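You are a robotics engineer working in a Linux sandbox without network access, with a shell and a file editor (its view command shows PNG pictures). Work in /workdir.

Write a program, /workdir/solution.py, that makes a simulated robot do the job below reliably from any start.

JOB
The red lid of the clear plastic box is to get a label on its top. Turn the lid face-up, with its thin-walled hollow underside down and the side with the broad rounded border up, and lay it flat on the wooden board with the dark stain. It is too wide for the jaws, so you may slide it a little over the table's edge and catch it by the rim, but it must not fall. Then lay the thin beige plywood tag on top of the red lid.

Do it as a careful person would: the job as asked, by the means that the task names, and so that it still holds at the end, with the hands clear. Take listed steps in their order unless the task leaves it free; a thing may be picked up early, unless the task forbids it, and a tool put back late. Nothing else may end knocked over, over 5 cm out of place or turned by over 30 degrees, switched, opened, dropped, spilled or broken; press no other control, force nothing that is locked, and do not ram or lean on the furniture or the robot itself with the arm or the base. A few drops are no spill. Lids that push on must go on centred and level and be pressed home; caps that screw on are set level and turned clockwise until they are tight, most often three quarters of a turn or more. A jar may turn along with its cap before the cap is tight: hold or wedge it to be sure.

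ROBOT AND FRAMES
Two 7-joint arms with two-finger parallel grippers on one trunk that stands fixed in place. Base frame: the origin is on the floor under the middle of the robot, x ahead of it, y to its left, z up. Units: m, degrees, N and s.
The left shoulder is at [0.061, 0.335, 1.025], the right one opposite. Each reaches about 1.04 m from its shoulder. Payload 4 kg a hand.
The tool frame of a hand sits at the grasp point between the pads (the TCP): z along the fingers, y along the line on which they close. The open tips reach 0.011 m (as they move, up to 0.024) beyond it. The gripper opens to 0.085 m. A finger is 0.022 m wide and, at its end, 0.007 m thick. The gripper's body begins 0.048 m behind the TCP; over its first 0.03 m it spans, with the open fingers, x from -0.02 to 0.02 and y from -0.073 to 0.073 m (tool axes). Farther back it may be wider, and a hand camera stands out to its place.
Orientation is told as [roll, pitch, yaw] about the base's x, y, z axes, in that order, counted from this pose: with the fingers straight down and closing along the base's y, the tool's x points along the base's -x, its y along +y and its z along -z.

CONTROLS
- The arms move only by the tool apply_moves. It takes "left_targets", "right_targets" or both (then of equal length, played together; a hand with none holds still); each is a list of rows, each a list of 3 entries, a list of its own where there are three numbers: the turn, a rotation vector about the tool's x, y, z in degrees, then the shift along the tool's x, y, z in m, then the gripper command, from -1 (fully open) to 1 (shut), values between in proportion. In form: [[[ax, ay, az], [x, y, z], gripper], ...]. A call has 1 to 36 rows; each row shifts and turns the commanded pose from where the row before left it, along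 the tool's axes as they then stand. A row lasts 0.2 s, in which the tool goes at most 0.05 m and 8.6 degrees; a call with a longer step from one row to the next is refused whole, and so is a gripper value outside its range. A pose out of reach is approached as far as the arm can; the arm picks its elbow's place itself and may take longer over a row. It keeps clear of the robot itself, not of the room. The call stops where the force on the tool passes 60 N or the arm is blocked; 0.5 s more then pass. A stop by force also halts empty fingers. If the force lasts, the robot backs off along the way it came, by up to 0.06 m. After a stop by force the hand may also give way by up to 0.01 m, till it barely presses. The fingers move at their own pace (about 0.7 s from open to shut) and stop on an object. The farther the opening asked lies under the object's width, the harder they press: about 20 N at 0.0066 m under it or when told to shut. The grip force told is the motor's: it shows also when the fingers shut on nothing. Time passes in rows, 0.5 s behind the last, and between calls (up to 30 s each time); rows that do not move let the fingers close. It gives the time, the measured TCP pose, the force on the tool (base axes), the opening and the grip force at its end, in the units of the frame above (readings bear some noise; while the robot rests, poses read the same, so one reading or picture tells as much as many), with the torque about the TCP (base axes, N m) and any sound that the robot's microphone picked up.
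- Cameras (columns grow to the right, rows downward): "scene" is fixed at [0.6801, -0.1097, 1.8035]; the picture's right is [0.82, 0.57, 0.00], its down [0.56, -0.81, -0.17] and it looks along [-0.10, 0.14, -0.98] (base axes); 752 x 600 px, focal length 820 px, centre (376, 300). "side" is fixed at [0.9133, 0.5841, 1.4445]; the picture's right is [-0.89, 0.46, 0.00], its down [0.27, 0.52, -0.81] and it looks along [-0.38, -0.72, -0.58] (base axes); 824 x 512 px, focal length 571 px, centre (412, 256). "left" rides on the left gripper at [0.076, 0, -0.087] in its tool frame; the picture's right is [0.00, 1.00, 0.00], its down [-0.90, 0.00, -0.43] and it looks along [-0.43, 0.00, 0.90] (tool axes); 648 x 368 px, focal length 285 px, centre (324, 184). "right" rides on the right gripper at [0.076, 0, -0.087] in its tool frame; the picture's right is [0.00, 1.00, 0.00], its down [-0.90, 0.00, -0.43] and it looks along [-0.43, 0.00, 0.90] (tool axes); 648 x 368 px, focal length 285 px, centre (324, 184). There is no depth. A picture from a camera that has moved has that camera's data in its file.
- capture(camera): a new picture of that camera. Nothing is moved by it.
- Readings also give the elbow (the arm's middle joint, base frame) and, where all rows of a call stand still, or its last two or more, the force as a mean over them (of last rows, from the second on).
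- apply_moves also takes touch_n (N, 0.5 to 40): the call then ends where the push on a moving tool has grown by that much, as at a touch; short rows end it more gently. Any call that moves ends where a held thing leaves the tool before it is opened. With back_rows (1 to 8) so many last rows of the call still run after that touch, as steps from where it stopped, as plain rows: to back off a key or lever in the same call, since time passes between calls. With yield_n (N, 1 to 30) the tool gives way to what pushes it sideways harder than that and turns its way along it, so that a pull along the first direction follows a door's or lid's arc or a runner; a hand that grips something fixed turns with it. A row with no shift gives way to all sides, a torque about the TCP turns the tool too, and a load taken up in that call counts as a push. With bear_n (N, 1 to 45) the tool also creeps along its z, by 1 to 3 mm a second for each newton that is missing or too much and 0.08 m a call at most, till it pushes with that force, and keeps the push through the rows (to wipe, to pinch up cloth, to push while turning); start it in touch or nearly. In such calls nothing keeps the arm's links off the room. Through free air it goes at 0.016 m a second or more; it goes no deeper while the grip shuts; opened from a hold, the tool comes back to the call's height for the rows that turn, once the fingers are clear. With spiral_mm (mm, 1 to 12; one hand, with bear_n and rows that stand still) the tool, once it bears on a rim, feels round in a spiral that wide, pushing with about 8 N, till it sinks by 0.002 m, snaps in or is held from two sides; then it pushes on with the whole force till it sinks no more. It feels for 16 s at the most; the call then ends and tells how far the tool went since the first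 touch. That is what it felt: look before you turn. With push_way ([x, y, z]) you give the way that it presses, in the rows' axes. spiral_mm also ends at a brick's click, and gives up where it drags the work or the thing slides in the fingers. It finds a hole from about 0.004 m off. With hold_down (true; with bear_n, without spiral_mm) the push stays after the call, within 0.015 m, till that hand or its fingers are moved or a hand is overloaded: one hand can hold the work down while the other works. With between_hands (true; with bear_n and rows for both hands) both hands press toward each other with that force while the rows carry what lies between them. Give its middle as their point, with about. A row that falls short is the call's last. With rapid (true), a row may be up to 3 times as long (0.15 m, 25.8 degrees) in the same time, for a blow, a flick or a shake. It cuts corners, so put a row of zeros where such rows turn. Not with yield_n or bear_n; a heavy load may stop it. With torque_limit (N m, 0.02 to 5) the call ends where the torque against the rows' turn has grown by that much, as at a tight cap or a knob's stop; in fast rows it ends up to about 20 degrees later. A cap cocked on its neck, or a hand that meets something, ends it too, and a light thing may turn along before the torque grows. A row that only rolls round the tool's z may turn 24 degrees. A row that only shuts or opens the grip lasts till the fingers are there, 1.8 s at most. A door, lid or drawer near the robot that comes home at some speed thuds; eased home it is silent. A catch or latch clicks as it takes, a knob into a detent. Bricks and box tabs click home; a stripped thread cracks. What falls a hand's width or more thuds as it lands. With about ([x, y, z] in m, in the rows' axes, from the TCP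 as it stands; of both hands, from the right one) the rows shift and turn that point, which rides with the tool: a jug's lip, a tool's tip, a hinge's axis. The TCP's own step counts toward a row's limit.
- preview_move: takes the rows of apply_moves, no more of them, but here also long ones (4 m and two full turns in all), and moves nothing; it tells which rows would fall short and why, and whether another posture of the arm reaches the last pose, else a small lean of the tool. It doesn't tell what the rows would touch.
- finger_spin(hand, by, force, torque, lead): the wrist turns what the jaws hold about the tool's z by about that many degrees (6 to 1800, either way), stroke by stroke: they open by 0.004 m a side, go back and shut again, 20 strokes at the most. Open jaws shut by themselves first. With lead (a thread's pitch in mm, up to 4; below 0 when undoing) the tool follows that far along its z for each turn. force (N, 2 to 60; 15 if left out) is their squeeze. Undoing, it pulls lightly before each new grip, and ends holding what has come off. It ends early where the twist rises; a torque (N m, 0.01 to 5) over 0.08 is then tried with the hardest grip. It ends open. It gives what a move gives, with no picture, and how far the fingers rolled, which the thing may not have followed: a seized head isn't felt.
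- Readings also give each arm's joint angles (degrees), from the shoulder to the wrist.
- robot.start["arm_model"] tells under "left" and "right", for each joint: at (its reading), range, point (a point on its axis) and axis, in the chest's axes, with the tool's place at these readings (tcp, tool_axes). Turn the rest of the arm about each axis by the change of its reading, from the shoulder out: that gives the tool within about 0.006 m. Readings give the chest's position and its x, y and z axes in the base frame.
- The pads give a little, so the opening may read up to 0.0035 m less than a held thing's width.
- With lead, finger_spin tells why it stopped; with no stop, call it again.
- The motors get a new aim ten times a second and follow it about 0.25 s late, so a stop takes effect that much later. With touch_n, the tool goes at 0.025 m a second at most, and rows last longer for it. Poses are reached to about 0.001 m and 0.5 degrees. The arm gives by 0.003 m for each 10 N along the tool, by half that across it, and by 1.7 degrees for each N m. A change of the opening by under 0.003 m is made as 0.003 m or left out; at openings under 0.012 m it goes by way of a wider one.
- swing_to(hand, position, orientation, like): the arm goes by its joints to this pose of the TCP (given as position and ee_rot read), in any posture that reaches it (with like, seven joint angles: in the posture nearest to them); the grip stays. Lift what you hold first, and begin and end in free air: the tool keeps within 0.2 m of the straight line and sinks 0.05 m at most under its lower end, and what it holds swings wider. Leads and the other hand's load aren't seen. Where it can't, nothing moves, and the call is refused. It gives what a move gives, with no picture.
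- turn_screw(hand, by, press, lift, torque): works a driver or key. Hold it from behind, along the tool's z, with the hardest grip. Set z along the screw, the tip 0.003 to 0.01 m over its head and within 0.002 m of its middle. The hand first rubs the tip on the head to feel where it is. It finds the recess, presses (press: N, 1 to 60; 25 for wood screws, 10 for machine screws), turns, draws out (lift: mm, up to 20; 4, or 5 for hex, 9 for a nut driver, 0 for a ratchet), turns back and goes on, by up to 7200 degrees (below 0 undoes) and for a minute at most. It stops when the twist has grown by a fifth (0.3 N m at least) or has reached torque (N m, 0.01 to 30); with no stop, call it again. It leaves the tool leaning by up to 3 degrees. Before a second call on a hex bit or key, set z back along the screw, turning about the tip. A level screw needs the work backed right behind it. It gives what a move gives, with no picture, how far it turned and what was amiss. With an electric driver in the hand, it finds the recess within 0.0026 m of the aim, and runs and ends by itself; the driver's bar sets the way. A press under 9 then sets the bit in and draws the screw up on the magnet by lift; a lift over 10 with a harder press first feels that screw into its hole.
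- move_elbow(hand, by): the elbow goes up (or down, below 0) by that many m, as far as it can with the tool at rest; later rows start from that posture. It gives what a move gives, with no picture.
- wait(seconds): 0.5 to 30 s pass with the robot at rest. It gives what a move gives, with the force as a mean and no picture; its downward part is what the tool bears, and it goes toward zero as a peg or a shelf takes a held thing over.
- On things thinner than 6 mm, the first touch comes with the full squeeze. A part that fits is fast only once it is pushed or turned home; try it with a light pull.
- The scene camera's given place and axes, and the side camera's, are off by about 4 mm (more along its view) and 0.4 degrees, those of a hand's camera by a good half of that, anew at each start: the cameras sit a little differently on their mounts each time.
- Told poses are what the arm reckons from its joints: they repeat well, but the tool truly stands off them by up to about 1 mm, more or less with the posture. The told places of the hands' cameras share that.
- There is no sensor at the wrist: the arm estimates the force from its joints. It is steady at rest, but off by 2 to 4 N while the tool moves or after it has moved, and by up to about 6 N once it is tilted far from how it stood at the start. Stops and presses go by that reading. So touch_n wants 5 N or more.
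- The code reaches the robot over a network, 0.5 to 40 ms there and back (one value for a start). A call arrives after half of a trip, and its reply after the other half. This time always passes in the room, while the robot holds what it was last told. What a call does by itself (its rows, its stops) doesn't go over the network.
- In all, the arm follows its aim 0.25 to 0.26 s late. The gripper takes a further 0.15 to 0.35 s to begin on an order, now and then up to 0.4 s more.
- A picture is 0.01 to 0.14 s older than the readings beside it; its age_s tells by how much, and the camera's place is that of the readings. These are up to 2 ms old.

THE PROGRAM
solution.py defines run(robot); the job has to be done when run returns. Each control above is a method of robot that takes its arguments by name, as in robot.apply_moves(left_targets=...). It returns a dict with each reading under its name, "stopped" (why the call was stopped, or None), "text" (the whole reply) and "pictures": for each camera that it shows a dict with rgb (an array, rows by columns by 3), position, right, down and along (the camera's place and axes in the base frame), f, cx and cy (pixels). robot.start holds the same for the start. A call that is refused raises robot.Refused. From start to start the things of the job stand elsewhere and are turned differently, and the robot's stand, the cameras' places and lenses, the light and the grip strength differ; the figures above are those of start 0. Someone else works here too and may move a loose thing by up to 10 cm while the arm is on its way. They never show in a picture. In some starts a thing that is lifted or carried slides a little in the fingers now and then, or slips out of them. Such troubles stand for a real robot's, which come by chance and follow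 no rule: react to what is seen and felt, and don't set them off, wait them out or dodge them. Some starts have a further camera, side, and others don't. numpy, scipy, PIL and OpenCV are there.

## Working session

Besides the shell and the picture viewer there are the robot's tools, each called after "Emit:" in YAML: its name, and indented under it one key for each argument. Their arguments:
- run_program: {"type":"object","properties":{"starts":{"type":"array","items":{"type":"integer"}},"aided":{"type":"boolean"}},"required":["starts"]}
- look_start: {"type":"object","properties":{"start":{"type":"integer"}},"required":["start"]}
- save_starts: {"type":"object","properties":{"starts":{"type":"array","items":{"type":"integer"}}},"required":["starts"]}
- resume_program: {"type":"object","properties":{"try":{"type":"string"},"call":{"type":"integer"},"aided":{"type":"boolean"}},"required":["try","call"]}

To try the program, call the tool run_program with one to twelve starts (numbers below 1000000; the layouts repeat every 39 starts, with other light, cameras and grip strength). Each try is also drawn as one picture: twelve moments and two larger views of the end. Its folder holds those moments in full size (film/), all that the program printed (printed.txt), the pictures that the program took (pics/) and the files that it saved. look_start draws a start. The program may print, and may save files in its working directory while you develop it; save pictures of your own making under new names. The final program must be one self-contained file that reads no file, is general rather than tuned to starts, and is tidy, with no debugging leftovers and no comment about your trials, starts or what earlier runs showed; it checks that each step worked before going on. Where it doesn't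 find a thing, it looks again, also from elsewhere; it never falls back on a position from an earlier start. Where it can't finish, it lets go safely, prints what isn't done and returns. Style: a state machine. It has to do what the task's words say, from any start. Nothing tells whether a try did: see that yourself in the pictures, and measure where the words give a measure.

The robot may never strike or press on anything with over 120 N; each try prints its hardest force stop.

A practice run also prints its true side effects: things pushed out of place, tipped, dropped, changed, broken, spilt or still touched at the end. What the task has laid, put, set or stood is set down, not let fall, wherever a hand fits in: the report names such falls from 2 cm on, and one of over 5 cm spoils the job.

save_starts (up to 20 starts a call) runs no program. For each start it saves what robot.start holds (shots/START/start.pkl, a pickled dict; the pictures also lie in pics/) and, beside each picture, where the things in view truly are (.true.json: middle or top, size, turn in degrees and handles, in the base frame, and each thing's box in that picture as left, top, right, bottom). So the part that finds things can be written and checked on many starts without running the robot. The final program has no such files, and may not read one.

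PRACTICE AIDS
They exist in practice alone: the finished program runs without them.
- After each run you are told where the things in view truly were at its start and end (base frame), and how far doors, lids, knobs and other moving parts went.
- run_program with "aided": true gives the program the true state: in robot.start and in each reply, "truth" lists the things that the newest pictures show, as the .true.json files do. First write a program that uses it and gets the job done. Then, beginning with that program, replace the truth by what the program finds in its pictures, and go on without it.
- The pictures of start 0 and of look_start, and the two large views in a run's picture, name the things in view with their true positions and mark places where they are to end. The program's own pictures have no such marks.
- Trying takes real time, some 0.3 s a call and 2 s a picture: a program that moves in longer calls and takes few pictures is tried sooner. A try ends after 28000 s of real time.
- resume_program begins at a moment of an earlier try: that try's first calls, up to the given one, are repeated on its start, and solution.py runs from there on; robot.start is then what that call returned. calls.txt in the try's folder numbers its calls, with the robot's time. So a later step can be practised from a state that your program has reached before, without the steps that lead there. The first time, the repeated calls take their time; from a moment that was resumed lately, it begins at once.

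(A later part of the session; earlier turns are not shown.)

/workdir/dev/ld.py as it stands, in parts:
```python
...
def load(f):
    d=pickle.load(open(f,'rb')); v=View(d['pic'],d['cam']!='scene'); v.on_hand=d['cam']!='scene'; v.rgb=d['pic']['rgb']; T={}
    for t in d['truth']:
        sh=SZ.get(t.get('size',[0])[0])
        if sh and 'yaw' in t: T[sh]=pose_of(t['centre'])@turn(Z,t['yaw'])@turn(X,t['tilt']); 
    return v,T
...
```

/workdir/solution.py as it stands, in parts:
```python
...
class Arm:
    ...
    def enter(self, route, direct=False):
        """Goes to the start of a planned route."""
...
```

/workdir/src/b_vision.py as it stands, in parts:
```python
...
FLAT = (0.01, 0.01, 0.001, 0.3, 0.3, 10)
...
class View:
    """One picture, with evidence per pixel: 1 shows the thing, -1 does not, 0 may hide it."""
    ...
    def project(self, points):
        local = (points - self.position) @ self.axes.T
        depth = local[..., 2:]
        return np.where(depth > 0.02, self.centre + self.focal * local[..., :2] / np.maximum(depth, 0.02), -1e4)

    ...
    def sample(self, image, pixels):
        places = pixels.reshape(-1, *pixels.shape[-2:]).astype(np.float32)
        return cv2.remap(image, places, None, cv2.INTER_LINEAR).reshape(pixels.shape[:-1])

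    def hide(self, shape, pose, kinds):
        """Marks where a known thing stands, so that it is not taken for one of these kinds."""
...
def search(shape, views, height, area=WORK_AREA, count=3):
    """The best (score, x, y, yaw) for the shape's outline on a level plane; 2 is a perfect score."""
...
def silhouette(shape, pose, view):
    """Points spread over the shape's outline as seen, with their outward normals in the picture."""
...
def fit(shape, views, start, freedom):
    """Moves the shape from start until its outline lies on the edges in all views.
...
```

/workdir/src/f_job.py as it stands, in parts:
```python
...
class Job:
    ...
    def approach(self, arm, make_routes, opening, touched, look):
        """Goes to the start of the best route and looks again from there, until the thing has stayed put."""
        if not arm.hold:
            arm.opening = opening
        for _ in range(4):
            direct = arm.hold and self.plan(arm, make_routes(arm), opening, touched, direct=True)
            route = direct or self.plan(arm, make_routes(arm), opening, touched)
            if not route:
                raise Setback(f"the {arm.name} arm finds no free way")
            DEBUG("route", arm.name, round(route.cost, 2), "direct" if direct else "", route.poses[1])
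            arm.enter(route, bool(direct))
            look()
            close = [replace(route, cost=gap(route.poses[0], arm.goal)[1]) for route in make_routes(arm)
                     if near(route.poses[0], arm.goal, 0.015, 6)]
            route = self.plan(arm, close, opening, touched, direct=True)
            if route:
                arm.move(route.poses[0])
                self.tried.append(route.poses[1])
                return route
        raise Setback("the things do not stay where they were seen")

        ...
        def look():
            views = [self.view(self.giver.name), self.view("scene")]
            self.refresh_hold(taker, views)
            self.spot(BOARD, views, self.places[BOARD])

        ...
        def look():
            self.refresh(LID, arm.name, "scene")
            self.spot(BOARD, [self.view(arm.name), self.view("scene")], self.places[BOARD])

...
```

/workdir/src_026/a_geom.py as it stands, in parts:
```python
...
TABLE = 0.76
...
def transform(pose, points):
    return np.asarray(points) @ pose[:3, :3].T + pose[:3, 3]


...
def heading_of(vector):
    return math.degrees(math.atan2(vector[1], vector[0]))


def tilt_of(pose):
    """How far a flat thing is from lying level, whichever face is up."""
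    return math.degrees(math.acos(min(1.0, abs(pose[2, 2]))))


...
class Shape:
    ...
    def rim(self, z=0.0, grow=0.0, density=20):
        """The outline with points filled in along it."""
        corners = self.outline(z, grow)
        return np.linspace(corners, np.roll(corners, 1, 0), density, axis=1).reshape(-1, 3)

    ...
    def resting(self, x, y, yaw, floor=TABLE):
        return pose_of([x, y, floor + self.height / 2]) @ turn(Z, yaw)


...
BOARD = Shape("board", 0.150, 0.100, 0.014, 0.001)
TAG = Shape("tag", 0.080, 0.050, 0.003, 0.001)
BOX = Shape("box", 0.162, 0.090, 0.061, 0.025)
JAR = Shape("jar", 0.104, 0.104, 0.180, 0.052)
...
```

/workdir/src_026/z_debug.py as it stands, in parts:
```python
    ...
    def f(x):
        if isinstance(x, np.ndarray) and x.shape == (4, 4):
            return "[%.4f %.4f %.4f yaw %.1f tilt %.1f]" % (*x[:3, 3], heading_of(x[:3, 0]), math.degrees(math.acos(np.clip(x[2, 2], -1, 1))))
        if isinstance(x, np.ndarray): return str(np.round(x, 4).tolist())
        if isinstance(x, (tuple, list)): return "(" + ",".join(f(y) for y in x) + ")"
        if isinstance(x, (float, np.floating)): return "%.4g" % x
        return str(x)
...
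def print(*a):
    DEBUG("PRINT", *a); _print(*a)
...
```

```bash
cd /workdir; python - <<'EOF'
def sub(f,a,b):
    s=open(f).read(); assert s.count(a)==1,(f,a,s.count(a)); open(f,'w').write(s.replace(a,b))
sub('src/f_job.py','''            arm.enter(route, bool(direct))
            look()
''','''            arm.enter(route, bool(direct))
            self.tried.append(route.poses[1])
            look()
''')
sub('src/f_job.py','''                self.tried.append(route.poses[1])
                return route
''','''                return route
''')
EOF
python final.py; python -c "import solution"; grep -n "self.tried" solution.py
```

```text
1447 lines
1029:        self.tried = []                 # grips and set-downs already tried; others are preferred
1119:        for route, pose in product(routes, self.tried):
1154:            self.tried.append(route.poses[1])
```

Emit:
run_program:
  starts: [1001,2002,3003,4004,5005,6006,7007,8008,9009,10010,11011,12345]

```text
start 1001: the program ran to its end; ended at 184 s after 104 calls; force stops 0; side effects: none; picture: runs/028_start1001/film.png
truly, at the start (base frame, m): lid middle [0.753, -0.1, 0.768], turned -92.0 degrees; brown wooden board middle [0.614, 0.094, 0.767], turned 169.0 degrees; plywood tag middle [0.933, 0.011, 0.761], turned -83.0 degrees; lidded box middle [0.507, -0.184, 0.79], turned 49.0 degrees
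truly, at the end (base frame, m): lid middle [0.615, 0.092, 0.782], turned -55.0 degrees; brown wooden board middle [0.614, 0.094, 0.767], turned 169.0 degrees; plywood tag middle [0.613, 0.094, 0.788], turned -55.0 degrees; lidded box middle [0.507, -0.184, 0.79], turned 49.0 degrees; lid middle [0.86, -0.1, 0.927], turned -90.0 degrees
truly, parts that move: block pair turns from 0 (shut) to 16 (open) degrees: 0 at the start, 0 to 0 on the way, 0 at the end; block pair turns from 0 (shut) to 16 (open) degrees: 0 at the start, 0 to 0 on the way, 0 at the end; block pair turns from 0 (shut) to 16 (open) degrees: -0 at the start, -0 to -0 on the way, -0 at the end; block pair turns from 0 (shut) to 16 (open) degrees: 0 at the start, 0 to 0 on the way, 0 at the end; left table drawer slides from 0 (shut) to 300 (open) mm: 0 at the start, 0 to 0 on the way, 0 at the end; block pair turns from 0 (shut) to 16 (open) degrees: -0 at the start, -0 to -0 on the way, -0 at the end; block pair turns from 0 (shut) to 16 (open) degrees: 0 at the start, 0 to 0 on the way, 0 at the end; block pair turns from 0 (shut) to 16 (open) degrees: -0 at the start, -0 to -0 on the way, -0 at the end
Done: the lid lies face-up on the board and the tag lies on the lid.

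start 2002: the program ran to its end; ended at 116 s after 69 calls; force stops 0; side effects: none; picture: runs/028_start2002/film.png
truly, at the start (base frame, m): lid middle [0.753, -0.1, 0.768], turned -92.0 degrees; brown wooden board middle [0.509, 0.247, 0.767], turned 34.0 degrees; plywood tag middle [0.817, 0.068, 0.761], turned -67.0 degrees
truly, at the end (base frame, m): lid middle [0.509, 0.246, 0.782], turned -106.0 degrees; brown wooden board middle [0.509, 0.247, 0.767], turned 34.0 degrees; plywood tag middle [0.511, 0.244, 0.788], turned -106.0 degrees; lid middle [0.86, -0.1, 0.927], turned -90.0 degrees
truly, parts that move: block pair turns from 0 (shut) to 16 (open) degrees: 0 at the start, 0 to 0 on the way, 0 at the end; block pair turns from 0 (shut) to 16 (open) degrees: 0 at the start, 0 to 0 on the way, 0 at the end; block pair turns from 0 (shut) to 16 (open) degrees: 0 at the start, 0 to 0 on the way, 0 at the end; block pair turns from 0 (shut) to 16 (open) degrees: -0 at the start, -0 to -0 on the way, -0 at the end; block pair turns from 0 (shut) to 16 (open) degrees: 0 at the start, 0 to 0 on the way, 0 at the end; block pair turns from 0 (shut) to 16 (open) degrees: -0 at the start, -0 to -0 on the way, -0 at the end; block pair turns from 0 (shut) to 16 (open) degrees: -0 at the start, -0 to -0 on the way, -0 at the end; left table drawer slides from 0 (shut) to 300 (open) mm: 0 at the start, 0 to 0 on the way, 0 at the end
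Done: the lid lies face-up on the board and the tag lies on the lid.

start 3003: the program ran to its end; ended at 166 s after 95 calls; force stops 0; side effects: none; picture: runs/028_start3003/film.png
truly, at the start (base frame, m): lid middle [0.754, -0.069, 0.776], turned -93.0 degrees; brown wooden board middle [0.632, -0.044, 0.767], turned 40.0 degrees; plywood tag middle [0.764, 0.102, 0.761], turned 103.0 degrees
truly, at the end (base frame, m): lid middle [0.632, -0.048, 0.782], turned -99.0 degrees; brown wooden board middle [0.632, -0.044, 0.767], turned 40.0 degrees; plywood tag middle [0.633, -0.05, 0.788], turned 81.0 degrees; lidded box middle [0.61, -0.334, 0.79], turned 65.0 degrees
truly, parts that move: block pair turns from 0 (shut) to 16 (open) degrees: -1 at the start, -1 to -1 on the way, -1 at the end; block pair turns from 0 (shut) to 16 (open) degrees: -1 at the start, -1 to -1 on the way, -1 at the end; block pair turns from 0 (shut) to 16 (open) degrees: -1 at the start, -1 to -1 on the way, -1 at the end; block pair turns from 0 (shut) to 16 (open) degrees: 0 at the start, 0 to 0 on the way, 0 at the end; block pair turns from 0 (shut) to 16 (open) degrees: -1 at the start, -1 to -1 on the way, -1 at the end; block pair turns from 0 (shut) to 16 (open) degrees: 0 at the start, 0 to 0 on the way, 0 at the end; block pair turns from 0 (shut) to 16 (open) degrees: 0 at the start, 0 to 0 on the way, 0 at the end; block pair turns from 0 (shut) to 16 (open) degrees: 0.1 at the start, 0.1 to 0.1 on the way, 0.1 at the end
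PICK_TAG: the tag is not in the left hand
Done: the lid lies face-up on the board and the tag lies on the lid.

start 4004: the program ran to its end; ended at 174 s after 97 calls; force stops 0; side effects: none; picture: runs/028_start4004/film.png
truly, at the start (base frame, m): lid middle [0.753, -0.1, 0.768], turned -92.0 degrees; brown wooden board middle [0.614, 0.094, 0.767], turned 169.0 degrees; plywood tag middle [0.933, 0.011, 0.761], turned -83.0 degrees; lidded box middle [0.507, -0.184, 0.79], turned 49.0 degrees
truly, at the end (base frame, m): lid middle [0.613, 0.096, 0.782], turned 13.0 degrees; brown wooden board middle [0.614, 0.094, 0.767], turned 169.0 degrees; plywood tag middle [0.613, 0.095, 0.788], turned 14.0 degrees; lidded box middle [0.507, -0.184, 0.79], turned 49.0 degrees; lid middle [0.86, -0.1, 0.927], turned -90.0 degrees
truly, parts that move: block pair turns from 0 (shut) to 16 (open) degrees: 0 at the start, 0 to 0 on the way, 0 at the end; block pair turns from 0 (shut) to 16 (open) degrees: 0 at the start, 0 to 0 on the way, 0 at the end; block pair turns from 0 (shut) to 16 (open) degrees: -0 at the start, -0 to -0 on the way, -0 at the end; block pair turns from 0 (shut) to 16 (open) degrees: 0 at the start, 0 to 0 on the way, 0 at the end; left table drawer slides from 0 (shut) to 300 (open) mm: 0 at the start, 0 to 0 on the way, 0 at the end; block pair turns from 0 (shut) to 16 (open) degrees: -0 at the start, -0 to -0 on the way, -0 at the end; block pair turns from 0 (shut) to 16 (open) degrees: 0 at the start, 0 to 0 on the way, 0 at the end; block pair turns from 0 (shut) to 16 (open) degrees: -0 at the start, -0 to -0 on the way, -0 at the end
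Done: the lid lies face-up on the board and the tag lies on the lid.

start 5005: the program ran to its end; ended at 115 s after 67 calls; force stops 0; side effects: none; picture: runs/028_start5005/film.png
truly, at the start (base frame, m): lid middle [0.753, -0.1, 0.768], turned -92.0 degrees; brown wooden board middle [0.509, 0.247, 0.767], turned 34.0 degrees; plywood tag middle [0.817, 0.068, 0.761], turned -67.0 degrees
truly, at the end (base frame, m): lid middle [0.511, 0.249, 0.782], turned -117.0 degrees; brown wooden board middle [0.509, 0.247, 0.767], turned 34.0 degrees; plywood tag middle [0.512, 0.248, 0.788], turned -117.0 degrees; lidded box middle [0.473, -0.504, 0.79], turned -99.0 degrees
truly, parts that move: right table drawer slides from 0 (shut) to 300 (open) mm: 0 at the start, 0 to 0 on the way, 0 at the end; block pair turns from 0 (shut) to 16 (open) degrees: 0.1 at the start, 0.1 to 0.1 on the way, 0.1 at the end; block pair turns from 0 (shut) to 16 (open) degrees: 0.1 at the start, 0.1 to 0.1 on the way, 0.1 at the end; block pair turns from 0 (shut) to 16 (open) degrees: 0 at the start, 0 to 0 on the way, 0 at the end; block pair turns from 0 (shut) to 16 (open) degrees: 0.1 at the start, 0.1 to 0.1 on the way, 0.1 at the end; block pair turns from 0 (shut) to 16 (open) degrees: 0 at the start, 0 to 0 on the way, 0 at the end; block pair turns from 0 (shut) to 16 (open) degrees: 0.1 at the start, 0.1 to 0.1 on the way, 0.1 at the end; block pair turns from 0 (shut) to 16 (open) degrees: 0 at the start, 0 to 0 on the way, 0 at the end
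Done: the lid lies face-up on the board and the tag lies on the lid.

start 6006: the program ran to its end; ended at 113 s after 63 calls; force stops 0; side effects: none; picture: runs/028_start6006/film.png
truly, at the start (base frame, m): lid middle [0.754, -0.069, 0.776], turned -93.0 degrees; brown wooden board middle [0.632, -0.044, 0.767], turned 40.0 degrees; plywood tag middle [0.764, 0.102, 0.761], turned 103.0 degrees
truly, at the end (base frame, m): lid middle [0.633, -0.042, 0.782], turned -116.0 degrees; brown wooden board middle [0.632, -0.044, 0.767], turned 40.0 degrees; plywood tag middle [0.635, -0.041, 0.788], turned 65.0 degrees; lidded box middle [0.61, -0.334, 0.79], turned 65.0 degrees
truly, parts that move: right table drawer slides from 0 (shut) to 300 (open) mm: 0 at the start, 0 to 0 on the way, 0 at the end; block pair turns from 0 (shut) to 16 (open) degrees: 0.1 at the start, 0.1 to 0.1 on the way, 0.1 at the end; block pair turns from 0 (shut) to 16 (open) degrees: 0.1 at the start, 0.1 to 0.1 on the way, 0.1 at the end; block pair turns from 0 (shut) to 16 (open) degrees: 0 at the start, 0 to 0 on the way, 0 at the end; block pair turns from 0 (shut) to 16 (open) degrees: 0.1 at the start, 0.1 to 0.1 on the way, 0.1 at the end; block pair turns from 0 (shut) to 16 (open) degrees: 0 at the start, 0 to 0 on the way, 0 at the end; block pair turns from 0 (shut) to 16 (open) degrees: -1.5 at the start, -1.5 to -1.5 on the way, -1.5 at the end; block pair turns from 0 (shut) to 16 (open) degrees: 0.1 at the start, 0.1 to 0.1 on the way, 0.1 at the end
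Done: the lid lies face-up on the board and the tag lies on the lid.

start 7007: the program ran to its end; ended at 190 s after 105 calls; force stops 0; side effects: none; picture: runs/028_start7007/film.png
truly, at the start (base frame, m): lid middle [0.753, -0.1, 0.768], turned -92.0 degrees; brown wooden board middle [0.614, 0.094, 0.767], turned 169.0 degrees; plywood tag middle [0.933, 0.011, 0.761], turned -83.0 degrees; lidded box middle [0.507, -0.184, 0.79], turned 49.0 degrees
truly, at the end (base frame, m): lid middle [0.615, 0.094, 0.782], turned -55.0 degrees; brown wooden board middle [0.614, 0.094, 0.767], turned 169.0 degrees; plywood tag middle [0.613, 0.097, 0.788], turned -56.0 degrees; lidded box middle [0.507, -0.184, 0.79], turned 49.0 degrees; lid middle [0.86, -0.1, 0.927], turned -90.0 degrees
truly, parts that move: block pair turns from 0 (shut) to 16 (open) degrees: 0 at the start, 0 to 0 on the way, 0 at the end; block pair turns from 0 (shut) to 16 (open) degrees: 0 at the start, 0 to 0 on the way, 0 at the end; block pair turns from 0 (shut) to 16 (open) degrees: -0 at the start, -0 to -0 on the way, -0 at the end; block pair turns from 0 (shut) to 16 (open) degrees: 0 at the start, 0 to 0 on the way, 0 at the end; left table drawer slides from 0 (shut) to 300 (open) mm: 0 at the start, 0 to 0 on the way, 0 at the end; block pair turns from 0 (shut) to 16 (open) degrees: -0 at the start, -0 to -0 on the way, -0 at the end; block pair turns from 0 (shut) to 16 (open) degrees: 0 at the start, 0 to 0 on the way, 0 at the end; block pair turns from 0 (shut) to 16 (open) degrees: -0 at the start, -0 to -0 on the way, -0 at the end
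Done: the lid lies face-up on the board and the tag lies on the lid.

start 8008: the program ran to its end; ended at 121 s after 69 calls; force stops 0; side effects: none; picture: runs/028_start8008/film.png
truly, at the start (base frame, m): lid middle [0.753, -0.1, 0.768], turned -92.0 degrees; brown wooden board middle [0.509, 0.247, 0.767], turned 34.0 degrees; plywood tag middle [0.817, 0.068, 0.761], turned -67.0 degrees
truly, at the end (base frame, m): lid middle [0.51, 0.247, 0.782], turned -117.0 degrees; brown wooden board middle [0.509, 0.247, 0.767], turned 34.0 degrees; plywood tag middle [0.51, 0.245, 0.788], turned -117.0 degrees; lidded box middle [0.473, -0.504, 0.79], turned -99.0 degrees
truly, parts that move: right table drawer slides from 0 (shut) to 300 (open) mm: 0 at the start, 0 to 0 on the way, 0 at the end; block pair turns from 0 (shut) to 16 (open) degrees: 0.1 at the start, 0.1 to 0.1 on the way, 0.1 at the end; block pair turns from 0 (shut) to 16 (open) degrees: 0.1 at the start, 0.1 to 0.1 on the way, 0.1 at the end; block pair turns from 0 (shut) to 16 (open) degrees: 0 at the start, 0 to 0 on the way, 0 at the end; block pair turns from 0 (shut) to 16 (open) degrees: 0.1 at the start, 0.1 to 0.1 on the way, 0.1 at the end; block pair turns from 0 (shut) to 16 (open) degrees: 0 at the start, 0 to 0 on the way, 0 at the end; block pair turns from 0 (shut) to 16 (open) degrees: 0.1 at the start, 0.1 to 0.1 on the way, 0.1 at the end; block pair turns from 0 (shut) to 16 (open) degrees: 0 at the start, 0 to 0 on the way, 0 at the end
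Done: the lid lies face-up on the board and the tag lies on the lid.

start 9009: the program ran to its end; ended at 117 s after 63 calls; force stops 0; side effects: none; picture: runs/028_start9009/film.png
truly, at the start (base frame, m): lid middle [0.754, -0.069, 0.776], turned -93.0 degrees; brown wooden board middle [0.632, -0.044, 0.767], turned 40.0 degrees; plywood tag middle [0.764, 0.102, 0.761], turned 103.0 degrees
truly, at the end (base frame, m): lid middle [0.632, -0.043, 0.782], turned -117.0 degrees; brown wooden board middle [0.632, -0.044, 0.767], turned 40.0 degrees; plywood tag middle [0.631, -0.043, 0.788], turned 64.0 degrees; lidded box middle [0.61, -0.334, 0.79], turned 65.0 degrees
truly, parts that move: right table drawer slides from 0 (shut) to 300 (open) mm: 0 at the start, 0 to 0 on the way, 0 at the end; block pair turns from 0 (shut) to 16 (open) degrees: 0.1 at the start, 0.1 to 0.1 on the way, 0.1 at the end; block pair turns from 0 (shut) to 16 (open) degrees: 0.1 at the start, 0.1 to 0.1 on the way, 0.1 at the end; block pair turns from 0 (shut) to 16 (open) degrees: 0 at the start, 0 to 0 on the way, 0 at the end; block pair turns from 0 (shut) to 16 (open) degrees: 0.1 at the start, 0.1 to 0.1 on the way, 0.1 at the end; block pair turns from 0 (shut) to 16 (open) degrees: 0 at the start, 0 to 0 on the way, 0 at the end; block pair turns from 0 (shut) to 16 (open) degrees: -1.5 at the start, -1.5 to -1.5 on the way, -1.5 at the end; block pair turns from 0 (shut) to 16 (open) degrees: 0.1 at the start, 0.1 to 0.1 on the way, 0.1 at the end
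Done: the lid lies face-up on the board and the tag lies on the lid.

start 10010: the program ran to its end; ended at 238 s after 129 calls; force stops 0; side effects: none; picture: runs/028_start10010/film.png
truly, at the start (base frame, m): lid middle [0.753, -0.1, 0.768], turned -92.0 degrees; brown wooden board middle [0.614, 0.094, 0.767], turned 169.0 degrees; plywood tag middle [0.933, 0.011, 0.761], turned -83.0 degrees; lidded box middle [0.507, -0.184, 0.79], turned 49.0 degrees
truly, at the end (base frame, m): lid middle [0.614, 0.093, 0.782], turned -55.0 degrees; brown wooden board middle [0.614, 0.094, 0.767], turned 169.0 degrees; plywood tag middle [0.616, 0.089, 0.788], turned -56.0 degrees; lidded box middle [0.507, -0.184, 0.79], turned 49.0 degrees
truly, parts that move: block pair turns from 0 (shut) to 16 (open) degrees: 0 at the start, 0 to 0 on the way, 0 at the end; block pair turns from 0 (shut) to 16 (open) degrees: 0 at the start, 0 to 0 on the way, 0 at the end; block pair turns from 0 (shut) to 16 (open) degrees: -0 at the start, -0 to -0 on the way, -0 at the end; block pair turns from 0 (shut) to 16 (open) degrees: 0 at the start, 0 to 0 on the way, 0 at the end; left table drawer slides from 0 (shut) to 300 (open) mm: 0 at the start, 0 to 0 on the way, 0 at the end; block pair turns from 0 (shut) to 16 (open) degrees: -0 at the start, -0 to -0 on the way, -0 at the end; block pair turns from 0 (shut) to 16 (open) degrees: 0 at the start, 0 to 0 on the way, 0 at the end; block pair turns from 0 (shut) to 16 (open) degrees: -0 at the start, -0 to -0 on the way, -0 at the end
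SHIFT_LID: the touch did not come where it was expected
SURVEY: the board is not to be seen
Done: the lid lies face-up on the board and the tag lies on the lid.

start 11011: the program ran to its end; ended at 134 s after 79 calls; force stops 0; side effects: none; picture: runs/028_start11011/film.png
truly, at the start (base frame, m): lid middle [0.753, -0.099, 0.768], turned -92.0 degrees; brown wooden board middle [0.509, 0.247, 0.767], turned 34.0 degrees; plywood tag middle [0.817, 0.068, 0.761], turned -67.0 degrees
truly, at the end (base frame, m): lid middle [0.508, 0.246, 0.782], turned -117.0 degrees; brown wooden board middle [0.509, 0.247, 0.767], turned 34.0 degrees; plywood tag middle [0.509, 0.244, 0.788], turned -117.0 degrees; lidded box middle [0.473, -0.504, 0.79], turned -99.0 degrees
truly, parts that move: right table drawer slides from 0 (shut) to 300 (open) mm: 0 at the start, 0 to 0 on the way, 0 at the end; block pair turns from 0 (shut) to 16 (open) degrees: 0.1 at the start, 0.1 to 0.1 on the way, 0.1 at the end; block pair turns from 0 (shut) to 16 (open) degrees: 0.1 at the start, 0.1 to 0.1 on the way, 0.1 at the end; block pair turns from 0 (shut) to 16 (open) degrees: 0 at the start, 0 to 0 on the way, 0 at the end; block pair turns from 0 (shut) to 16 (open) degrees: 0.1 at the start, 0.1 to 0.1 on the way, 0.1 at the end; block pair turns from 0 (shut) to 16 (open) degrees: 0 at the start, 0 to 0 on the way, 0 at the end; block pair turns from 0 (shut) to 16 (open) degrees: 0.1 at the start, 0.1 to 0.1 on the way, 0.1 at the end; block pair turns from 0 (shut) to 16 (open) degrees: 0 at the start, 0 to 0 on the way, 0 at the end
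PICK_TAG: the tag is not in the left hand
Done: the lid lies face-up on the board and the tag lies on the lid.

start 12345: the program ran to its end; ended at 472 s after 224 calls; force stops 0; side effects: none; picture: runs/028_start12345/film.png
truly, at the start (base frame, m): lid middle [0.803, -0.099, 0.768], turned -92.0 degrees; brown wooden board middle [0.615, 0.195, 0.767], turned -60.0 degrees; plywood tag middle [0.771, 0.096, 0.761], turned -92.0 degrees
truly, at the end (base frame, m): lid middle [0.617, 0.188, 0.782], turned -84.0 degrees; brown wooden board middle [0.615, 0.195, 0.767], turned -60.0 degrees; plywood tag middle [0.619, 0.186, 0.788], turned -85.0 degrees; lidded box middle [0.663, -0.532, 0.79], turned -92.0 degrees
truly, parts that move: block pair turns from 0 (shut) to 16 (open) degrees: 0 at the start, 0 to 0 on the way, 0 at the end; block pair turns from 0 (shut) to 16 (open) degrees: 0 at the start, 0 to 0 on the way, 0 at the end; left table drawer slides from 0 (shut) to 300 (open) mm: 0 at the start, 0 to 0 on the way, 0 at the end; block pair turns from 0 (shut) to 16 (open) degrees: 0 at the start, 0 to 0 on the way, 0 at the end; block pair turns from 0 (shut) to 16 (open) degrees: -0 at the start, -0 to -0 on the way, -0 at the end; block pair turns from 0 (shut) to 16 (open) degrees: -0 at the start, -0 to -0 on the way, -0 at the end; block pair turns from 0 (shut) to 16 (open) degrees: 0 at the start, 0 to 0 on the way, 0 at the end; block pair turns from 0 (shut) to 16 (open) degrees: -0 at the start, -0 to -0 on the way, -0 at the end
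SHIFT_LID: the touch did not come where it was expected
SHIFT_LID: the left arm finds no free way
SURVEY: the board is not to be seen
SHIFT_LID: the touch did not come where it was expected
SHIFT_LID: the touch did not come where it was expected
SURVEY: the board is not to be seen
SHIFT_LID: the touch did not come where it was expected
SURVEY: the board is not to be seen
Done: the lid lies face-up on the board and the tag lies on the lid.
```

```bash
cd /workdir; ls runs/028_start12345 runs/028_start12345/pics | head -60; head -c 1500 runs/028_start12345/calls.txt; cat runs/028_start12345/pics/$(ls runs/028_start12345/pics | grep json | head -1)
```

```text
runs/028_start12345:
calls.txt
film
film.png
pics
printed.txt
solution.py

runs/028_start12345/pics:
000_left.json
000_left.png
000_right.json
000_right.png
000_scene.json
000_scene.png
000_side.json
000_side.png
001_scene.json
001_scene.png
002_left.json
002_left.png
003_right.json
003_right.png
010_right.json
010_right.png
011_scene.json
011_scene.png
020_right.json
020_right.png
021_scene.json
021_scene.png
032_right.json
032_right.png
033_scene.json
033_scene.png
035_right.json
035_right.png
036_scene.json
036_scene.png
048_scene.json
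048_scene.png
049_left.json
049_left.png
050_right.json
050_right.png
056_left.json
056_left.png
057_scene.json
057_scene.png
066_scene.json
066_scene.png
067_left.json
067_left.png
068_right.json
068_right.png
071_left.json
071_left.png
072_scene.json
072_scene.png
073_left.json
1 0.1 s capture
2 0.1 s capture
3 0.2 s capture
4 4.2 s apply_moves
5 12.2 s swing_to
6 13.5 s apply_moves
7 18.0 s apply_moves
8 18.0 s capture
9 18.1 s capture
10 19.2 s apply_moves
11 24.6 s apply_moves
12 25.5 s apply_moves
13 26.9 s apply_moves
14 28.2 s apply_moves
15 31.1 s apply_moves
16 31.2 s capture
17 31.2 s capture
18 32.2 s apply_moves
19 33.7 s apply_moves
20 35.2 s apply_moves
21 36.3 s apply_moves
22 38.6 s apply_moves
23 43.9 s apply_moves
24 50.0 s apply_moves
25 50.1 s capture
26 50.1 s capture
27 52.5 s apply_moves
28 52.5 s capture
29 52.6 s capture
30 53.7 s apply_moves
31 57.6 s apply_moves
32 58.8 s apply_moves
33 61.1 s apply_moves
34 64.0 s apply_moves
35 65.4 s apply_moves
36 68.8 s apply_moves
37 72.2 s apply_moves
38 72.2 s capture
39 72.3 s capture
40 72.3 s capture
41 77.8 s apply_moves
42 86.5 s swing_to
43 88.2 s apply_moves
44 88.3 s capture
45 88.3 s capture
46 89.5 s apply_moves
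47 90.9 s apply_moves
48 92.9 s apply_moves
49 97.2 s apply_moves
50 98.3 s apply_moves
51 104.5 s apply_moves
52 104.6 s capture
53 104.6 s capture
54 104.7 s capture
55 111.7 s apply_moves
56 111.7 s capture
57 111.8 s capture
58 111.9 s capture
59 112.0 s capture
60 113.1 s apply_moves
61 114.0 s apply_moves
62 115.6 s apply_moves
63 116.5 s apply_moves
64 117.9 s apply_moves
65 122.1 s apply_moves
66 122.1 s capture
67 122.2 s capture
68 122.2 s capture
69 128.4 s apply_moves
70 128.5 s capture
71 134.1 s apply_moves
72 134.5 s capture
73 134.5 s capture
74 134{"position": [0.3342, 0.2076, 1.2174], "right": [0.0015, 1.0, 0.0003], "down": [0.9023, -0.0015, 0.4311], "along": [0.4311, -0.0003, -0.9023], "f": 285.2, "cx": 324.0, "cy": 184.0, "age_s": 0.05}
```

View /workdir/runs/028_start12345/film.png

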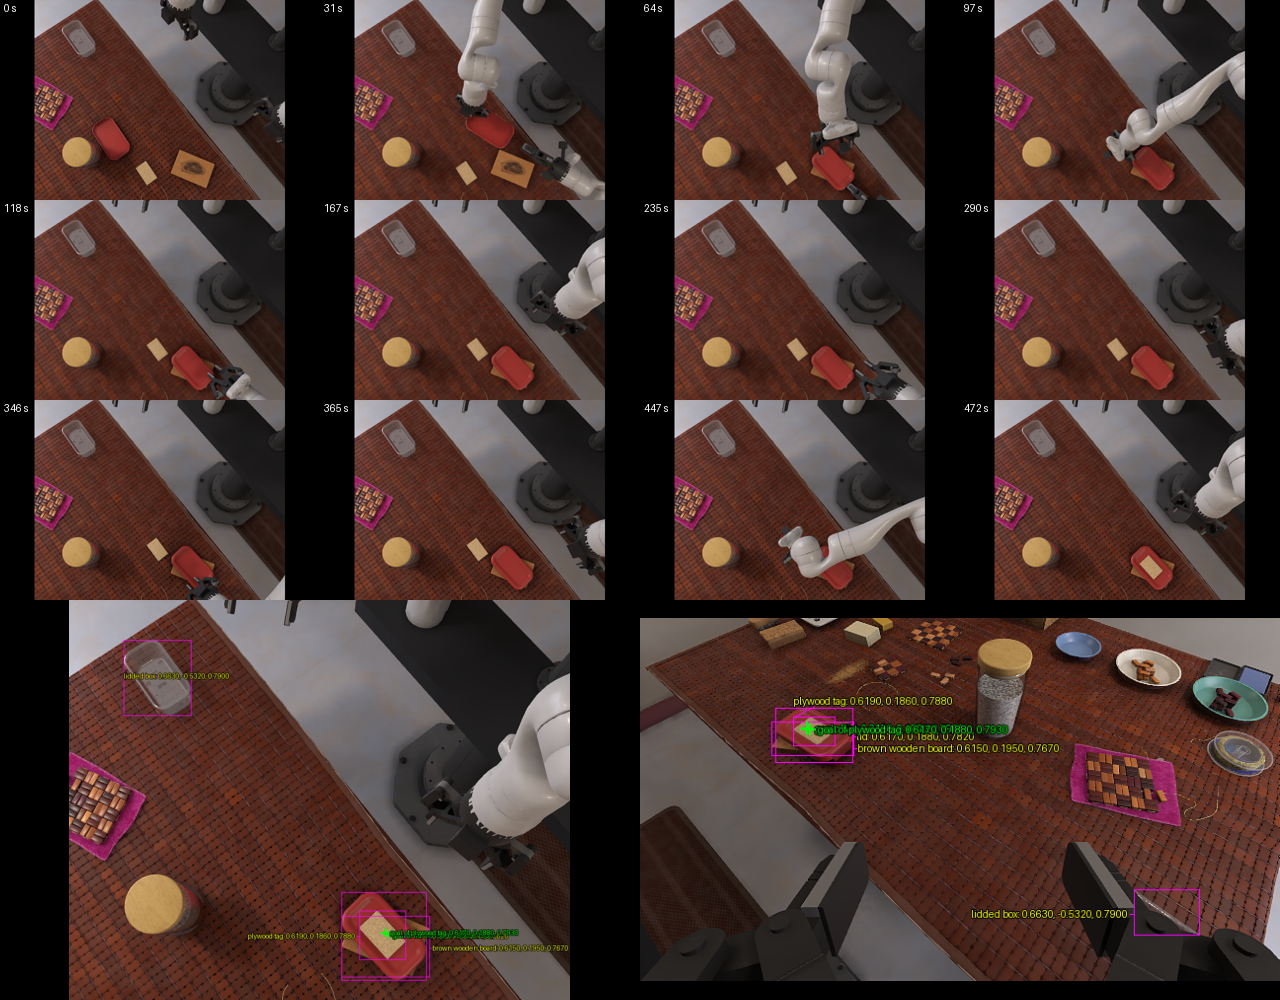

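```bash
cd /workdir; cat > dev/rp.py <<'EOF'
# replay helpers for runs of the final program (pictures in pics/)
import sys,pickle,json,glob,time,os
exec(''.join(open(f).read() for f in sorted(glob.glob('/workdir/src/[a-f]_*.py'))))
from PIL import Image
np.set_printoptions(precision=3,suppress=True,linewidth=200)
VERB=[False]
def fmt(x):
    if isinstance(x,np.ndarray) and x.shape==(4,4): return "[%.4f %.4f %.4f yaw %.1f tilt %.1f]"%(*x[:3,3],heading_of(x[:3,0]),tilt_of(x))
    if isinstance(x,(tuple,list)): return "("+",".join(fmt(y) for y in x)+")"
    if isinstance(x,(float,np.floating)): return "%.3g"%x
    return str(x)
def DEBUG(*a):
    if VERB[0]: print('   ',*map(fmt,a))
def pic(f):
    d=json.load(open(f[:-4]+'.json')); d['rgb']=np.array(Image.open(f).convert('RGB')); return d
def view(f):
    v=View(pic(f),'scene' not in f); v.rgb=pic(f)['rgb']; return v
def surveys(run):
    fs=sorted(f for f in glob.glob(run+'/pics/*.png') if not os.path.basename(f).startswith('000'))
    n=[int(os.path.basename(f)[:3]) for f in fs]
    return [fs[i:i+3] for i in range(len(fs)-2) if [os.path.basename(f)[4:-4] for f in fs[i:i+3]]==['scene','left','right'] and n[i+2]-n[i]==2]
def ov(v,sh,poses,k=2,size=(320,240)):
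    im=(255*(v.rgb[...,::-1]/255.)**.7).astype(np.uint8); ev=cv2.cvtColor(((v.evidence[sh]+1)*127).clip(0,255).astype(np.uint8),cv2.COLOR_GRAY2BGR)
    c=v.project(poses[0][:3,3]); o=np.round(c-np.array(size)/2); outs=[]
    for I in(im,ev):
        M=np.array([[k,0,-o[0]*k],[0,k,-o[1]*k]],float); J=cv2.warpAffine(I,M,(size[0]*k,size[1]*k))
        for p,col in zip(poses,[(0,255,0),(255,255,0),(0,0,255)]):
            for q in (v.project(silhouette(sh,p,v)[0])-o)*k: cv2.circle(J,tuple(np.round(q).astype(int).tolist()),1,col,-1)
        outs.append(J)
    return np.hstack(outs)
EOF
cat > dev/t17.py <<'EOF'
exec(open('/workdir/dev/rp.py').read())
for run in sys.argv[1:]:
    for fs in surveys('/workdir/runs/'+run):
        vs=[view(f) for f in fs]
        sc,x,y,_=search(JAR,vs,TABLE+JAR.height)[0]
        if sc>.8:
            for v in vs: v.hide(JAR,JAR.resting(x,y,0),(BOARD,TAG,BOX))
        out=[]
        for s,x,y,yaw in search(BOARD,vs,TABLE+.014):
            g=fit(BOARD,vs,BOARD.resting(x,y,yaw),FLAT); out.append('%.2f %s %.2f/%.2f'%(s,fmt(g.pose),g.support,g.seen))
        print(run,os.path.basename(fs[0]),' | '.join(out),flush=True)
EOF
python dev/t17.py 028_start12345 028_start10010
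```

```text
028_start12345 001_scene.png 1.51 [0.6188 0.1966 0.7672 yaw 120.2 tilt 0.2] 0.94/1.00 | 1.18 [1.0049 0.4441 0.7672 yaw 15.7 tilt 0.0] 0.73/0.42 | 0.82 [0.8329 0.6124 0.7670 yaw 170.3 tilt 0.0] 0.67/0.31
028_start12345 048_scene.png 1.14 [1.0058 0.4481 0.7672 yaw 15.0 tilt 0.1] 0.60/0.49 | 0.99 [0.8035 0.6428 0.7669 yaw 169.8 tilt 0.0] 0.51/0.41 | 0.76 [0.9430 0.4314 0.7673 yaw 10.3 tilt 0.0] 0.21/0.21
028_start12345 066_scene.png 1.07 [0.8304 0.6231 0.7670 yaw 167.3 tilt 0.1] 0.78/0.52 | 1.03 [1.0035 0.4485 0.7673 yaw 13.6 tilt 0.0] 0.66/0.50 | 0.70 [0.8417 0.3070 0.7669 yaw 128.2 tilt 0.1] 0.38/0.35
028_start12345 082_scene.png 1.08 [0.8279 0.6245 0.7670 yaw 167.8 tilt 0.1] 0.62/0.52 | 1.02 [1.0041 0.4487 0.7673 yaw 13.0 tilt 0.0] 0.70/0.51 | 0.69 [0.8422 0.3085 0.7670 yaw 127.9 tilt 0.1] 0.33/0.31
028_start12345 089_scene.png 1.09 [0.8277 0.6237 0.7670 yaw 168.0 tilt 0.1] 0.62/0.49 | 1.01 [1.0035 0.4491 0.7673 yaw 13.2 tilt 0.0] 0.67/0.47 | 0.68 [0.8423 0.3060 0.7669 yaw 129.3 tilt 0.1] 0.35/0.34
028_start12345 116_scene.png 1.05 [0.8297 0.6234 0.7670 yaw 167.4 tilt 0.1] 0.80/0.53 | 1.02 [1.0039 0.4491 0.7673 yaw 13.4 tilt 0.0] 0.66/0.48 | 0.66 [0.8404 0.3087 0.7668 yaw 127.8 tilt 0.1] 0.34/0.39
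028_start12345 130_scene.png 1.10 [0.8306 0.6231 0.7670 yaw 167.8 tilt 0.1] 0.75/0.50 | 1.03 [1.0039 0.4488 0.7673 yaw 13.5 tilt 0.0] 0.66/0.53 | 0.68 [0.8399 0.3084 0.7669 yaw 127.9 tilt 0.1] 0.33/0.34
028_start12345 154_scene.png 1.12 [0.8002 0.6284 0.7672 yaw 160.8 tilt 0.1] 0.33/0.40 | 0.88 [1.0031 0.4407 0.7675 yaw -172.3 tilt 0.0] 0.61/0.33 | 0.64 [0.8391 0.3106 0.7669 yaw 126.1 tilt 0.1] 0.30/0.29
028_start12345 180_scene.png 1.09 [0.8304 0.6231 0.7670 yaw 167.8 tilt 0.1] 0.79/0.54 | 1.01 [1.0033 0.4489 0.7673 yaw 13.4 tilt 0.0] 0.67/0.51 | 0.68 [0.8400 0.3086 0.7669 yaw 127.8 tilt 0.1] 0.34/0.35
028_start12345 203_scene.png 1.11 [0.8006 0.6299 0.7672 yaw 160.9 tilt 0.1] 0.35/0.43 | 0.89 [1.0039 0.4407 0.7675 yaw -169.9 tilt 0.0] 0.62/0.33 | 0.64 [0.8395 0.3079 0.7669 yaw 127.5 tilt 0.1] 0.27/0.24
028_start12345 228_scene.png 1.11 [0.8258 0.6245 0.7671 yaw 168.7 tilt 0.2] 0.60/0.51 | 1.03 [1.0035 0.4496 0.7673 yaw 13.4 tilt 0.1] 0.64/0.48 | 0.67 [0.8409 0.3089 0.7669 yaw 128.3 tilt 0.1] 0.33/0.33
028_start12345 254_scene.png 1.10 [0.8276 0.6239 0.7670 yaw 167.9 tilt 0.1] 0.60/0.47 | 1.02 [1.0034 0.4500 0.7673 yaw 13.1 tilt 0.1] 0.66/0.48 | 0.78 [0.6192 0.1939 0.7669 yaw 119.7 tilt 0.1] 1.00/0.36
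028_start10010 001_scene.png 1.54 [0.6182 0.0912 0.7669 yaw 168.6 tilt 0.1] 0.98/1.00 | 1.29 [0.7619 0.6326 0.7668 yaw 168.8 tilt 0.2] 0.63/0.51 | 0.84 [0.9548 0.4506 0.7672 yaw 11.2 tilt 0.0] 0.57/0.23
028_start10010 050_scene.png 1.28 [0.7610 0.6310 0.7668 yaw 169.3 tilt 0.2] 0.69/0.57 | 1.14 [0.9571 0.4478 0.7673 yaw 11.0 tilt 0.0] 0.63/0.45 | 0.76 [0.6173 0.0907 0.7669 yaw 169.1 tilt 0.1] 1.00/0.40
028_start10010 068_scene.png 1.28 [0.7609 0.6307 0.7669 yaw 169.3 tilt 0.2] 0.68/0.57 | 1.14 [0.9570 0.4491 0.7672 yaw 10.1 tilt 0.0] 0.56/0.39 | 0.77 [0.6173 0.0907 0.7669 yaw 169.1 tilt 0.1] 1.00/0.40
028_start10010 082_scene.png 1.28 [0.7610 0.6312 0.7669 yaw 169.2 tilt 0.2] 0.69/0.57 | 1.14 [0.9577 0.4488 0.7673 yaw 11.1 tilt 0.0] 0.61/0.44 | 0.77 [0.6173 0.0908 0.7669 yaw 169.1 tilt 0.1] 1.00/0.40
028_start10010 108_scene.png 1.28 [0.7608 0.6307 0.7669 yaw 169.2 tilt 0.2] 0.70/0.57 | 1.14 [0.9582 0.4475 0.7673 yaw 11.3 tilt 0.0] 0.65/0.44 | 1.06 [0.6173 0.0905 0.7669 yaw 169.1 tilt 0.1] 1.00/0.40
028_start10010 123_scene.png 1.28 [0.7608 0.6306 0.7669 yaw 169.3 tilt 0.2] 0.69/0.57 | 1.14 [0.9579 0.4475 0.7673 yaw 11.0 tilt 0.0] 0.63/0.44 | 1.05 [0.6173 0.0905 0.7669 yaw 169.1 tilt 0.1] 1.00/0.40
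028_start10010 147_scene.png 1.15 [0.7567 0.6347 0.7670 yaw 169.7 tilt 0.1] 0.61/0.56 | 1.00 [0.9296 0.4478 0.7669 yaw 100.1 tilt 0.1] 0.42/0.36 | 0.98 [0.6143 0.0931 0.7671 yaw 169.1 tilt 0.1] 0.99/0.40
```

```bash
cd /workdir; ls runs | wc -l; ls shots | wc -l; ls shots/5 shots/5/pics; cat > dev/t18.py <<'EOF'
exec(open('/workdir/dev/rp.py').read())
def stain(vs,pose):
    out=[]
    for v in vs:
        mid=np.vstack([BOARD.rim(.007,-g,4) for g in (.04,.045,.035)]); mid[:,0]*=.7
        ring=BOARD.rim(.007,-.007,4)
        a=v.sample(v.brightness,v.project(transform(pose,mid))[None]); b=v.sample(v.brightness,v.project(transform(pose,ring))[None])
        if (a>0).all() and (b>0).mean()>.6: out.append(round(float(np.median(a)/np.median(b[b>0])),2))
    return out
sets=[]
for run in sorted(glob.glob('/workdir/runs/02[0-8]_*')):
    s=surveys(run)
    if s and os.path.basename(s[0][0])<'012': sets.append((os.path.basename(run),s[0],True))
    for x in s[1:2]: sets.append((os.path.basename(run),x,False))
for d in sorted(glob.glob('/workdir/shots/*')):
    sets.append(('shot'+os.path.basename(d),[glob.glob(d+'/pics/*%s.png'%c)[0] for c in('scene','left','right')],True))
res=[]
for name,fs,first in sets[int(sys.argv[1])::2]:
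    vs=[view(f) for f in fs]
    sc,x,y,_=search(JAR,vs,TABLE+JAR.height)[0]
    if sc>.8:
        for v in vs: v.hide(JAR,JAR.resting(x,y,0),(BOARD,TAG,BOX))
    c=[]
    for s,x,y,yaw in search(BOARD,vs,TABLE+.014):
        g=fit(BOARD,vs,BOARD.resting(x,y,yaw),FLAT); c.append((s,g.pose,g.support,g.seen,stain(vs,g.pose)))
    res.append((name,fs,first,c))
pickle.dump(res,open('/tmp/bs%s.pkl'%sys.argv[1],'wb'))
EOF
time (python dev/t18.py 0 & python dev/t18.py 1; wait)
python - <<'EOF'
import pickle,numpy as np
R=pickle.load(open('/tmp/bs0.pkl','rb'))+pickle.load(open('/tmp/bs1.pkl','rb'))
T=[];F=[];C=[]
for name,fs,first,c in R:
    tr=[x for x in c if x[1][0,3]<.70 and -.2<x[1][1,3]<.35]
    if first:
        b=max(tr,key=lambda x:x[2]+x[3]) if tr else None
        T.append((b[3],b[2],b[0],name,b[4]) if b else (0,0,0,name,[]))
    for x in c:
        if not(x[1][0,3]<.70 and -.2<x[1][1,3]<.35): F.append((x[2],x[3],x[0],name,x[4],np.round(x[1][:2,3],2).tolist()))
f=lambda t:' '.join('%.2f'%x if isinstance(x,float) else str(x) for x in t)
print(len(T),'true: seen support score'); [print(f(t)) for t in sorted(T)[:14]]
print('lowest support'); [print(f(t)) for t in sorted(T,key=lambda t:t[1])[:6]]
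print('stain max-of-min',sorted(min(t[4]) for t in T if t[4])[-8:], 'max',sorted(max(t[4]) for t in T if t[4])[-8:])
print(len(F),'false: support seen'); [print(f(t)) for t in sorted(F,key=lambda t:-t[0]-t[1])[:16]]
print('max seen'); [print(f(t)) for t in sorted(F,key=lambda t:-t[1])[:5]]
EOF
```

```text
91
39
shots/5:
pics
start.pkl

shots/5/pics:
000_left.json
000_left.png
000_left.true.json
000_right.json
000_right.png
000_right.true.json
000_scene.json
000_scene.png
000_scene.true.json
000_side.json
000_side.png
000_side.true.json
103 true: seen support score
0 0 0 023_start67 []
0 0 0 025_start71 []
0 0 0 shot28 []
0 0 0 shot32 []
0.58 0.96 1.02 025_start64 [0.81, 0.94, 0.51]
0.59 0.95 1.03 shot25 [0.63, 0.94, 0.52]
0.71 0.98 1.36 shot23 [0.55, 0.57, 0.56]
0.71 0.99 1.31 023_start62 [0.62, 0.58, 0.52]
0.73 0.92 1.31 026_start101 [0.52, 0.6, 0.56]
0.78 0.88 1.52 025_start74 [0.5, 0.67, 0.54]
0.78 0.90 1.45 025_start76 [0.55, 0.54, 0.63]
0.78 0.95 1.43 027_start124 [0.55, 0.54, 0.53]
0.79 0.97 1.37 022_start46 [0.55, 0.58, 0.53]
0.80 0.95 1.56 shot35 [0.51, 0.65, 0.52]
lowest support
0 0 0 023_start67 []
0 0 0 shot28 []
0 0 0 025_start71 []
0 0 0 shot32 []
1.00 0.87 1.45 022_start43 [0.7, 0.62, 0.54]
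0.78 0.88 1.52 025_start74 [0.5, 0.67, 0.54]
stain max-of-min [0.55, 0.56, 0.56, 0.56, 0.56, 0.57, 0.58, 0.58] max [0.8, 0.8, 0.9, 0.94, 0.94, 1.05, 1.44, 1.73]
380 false: support seen
0.99 0.73 1.26 025_start71 [0.59, 0.58, 0.55] [0.72, -0.11]
0.98 0.74 1.15 shot32 [0.58, 0.58, 0.56] [0.72, -0.11]
0.95 0.74 1.30 shot28 [0.61, 0.7, 0.58] [0.71, -0.07]
0.93 0.72 1.15 023_start67 [0.59, 0.89, 0.55] [0.71, -0.08]
0.91 0.72 1.15 023_start67 [0.57, 0.32, 0.6] [0.71, -0.08]
0.68 0.65 1.22 shot4 [2.01, 0.55] [0.96, 0.39]
0.62 0.70 0.95 025_start45 [2.45, 1.87, 0.36] [1.01, 0.44]
0.81 0.50 1.18 026_start87 [3.05, 0.37] [1.0, 0.45]
0.77 0.54 1.20 shot26 [2.44] [0.77, 0.63]
0.82 0.48 0.94 023_start58 [0.96, 0.7] [0.95, 0.45]
0.68 0.62 1.13 023_start66 [1.74, 1.08] [1.01, 0.39]
0.69 0.61 1.11 028_start8008 [1.93, 0.88] [0.96, 0.45]
0.79 0.51 1.09 025_start72 [2.11] [0.78, 0.62]
0.63 0.67 0.86 025_start45 [1.76, 1.81, 2.14] [1.01, 0.45]
0.65 0.64 1.17 023_start52 [2.02, 3.21] [0.96, 0.45]
0.64 0.64 1.17 022_start52 [2.02, 3.22] [0.96, 0.45]
max seen
0.95 0.74 1.30 shot28 [0.61, 0.7, 0.58] [0.71, -0.07]
0.98 0.74 1.15 shot32 [0.58, 0.58, 0.56] [0.72, -0.11]
0.99 0.73 1.26 025_start71 [0.59, 0.58, 0.55] [0.72, -0.11]
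0.93 0.72 1.15 023_start67 [0.59, 0.89, 0.55] [0.71, -0.08]
0.91 0.72 1.15 023_start67 [0.57, 0.32, 0.6] [0.71, -0.08]
real	0m24.541s
user	0m47.506s
sys	0m0.783s
```

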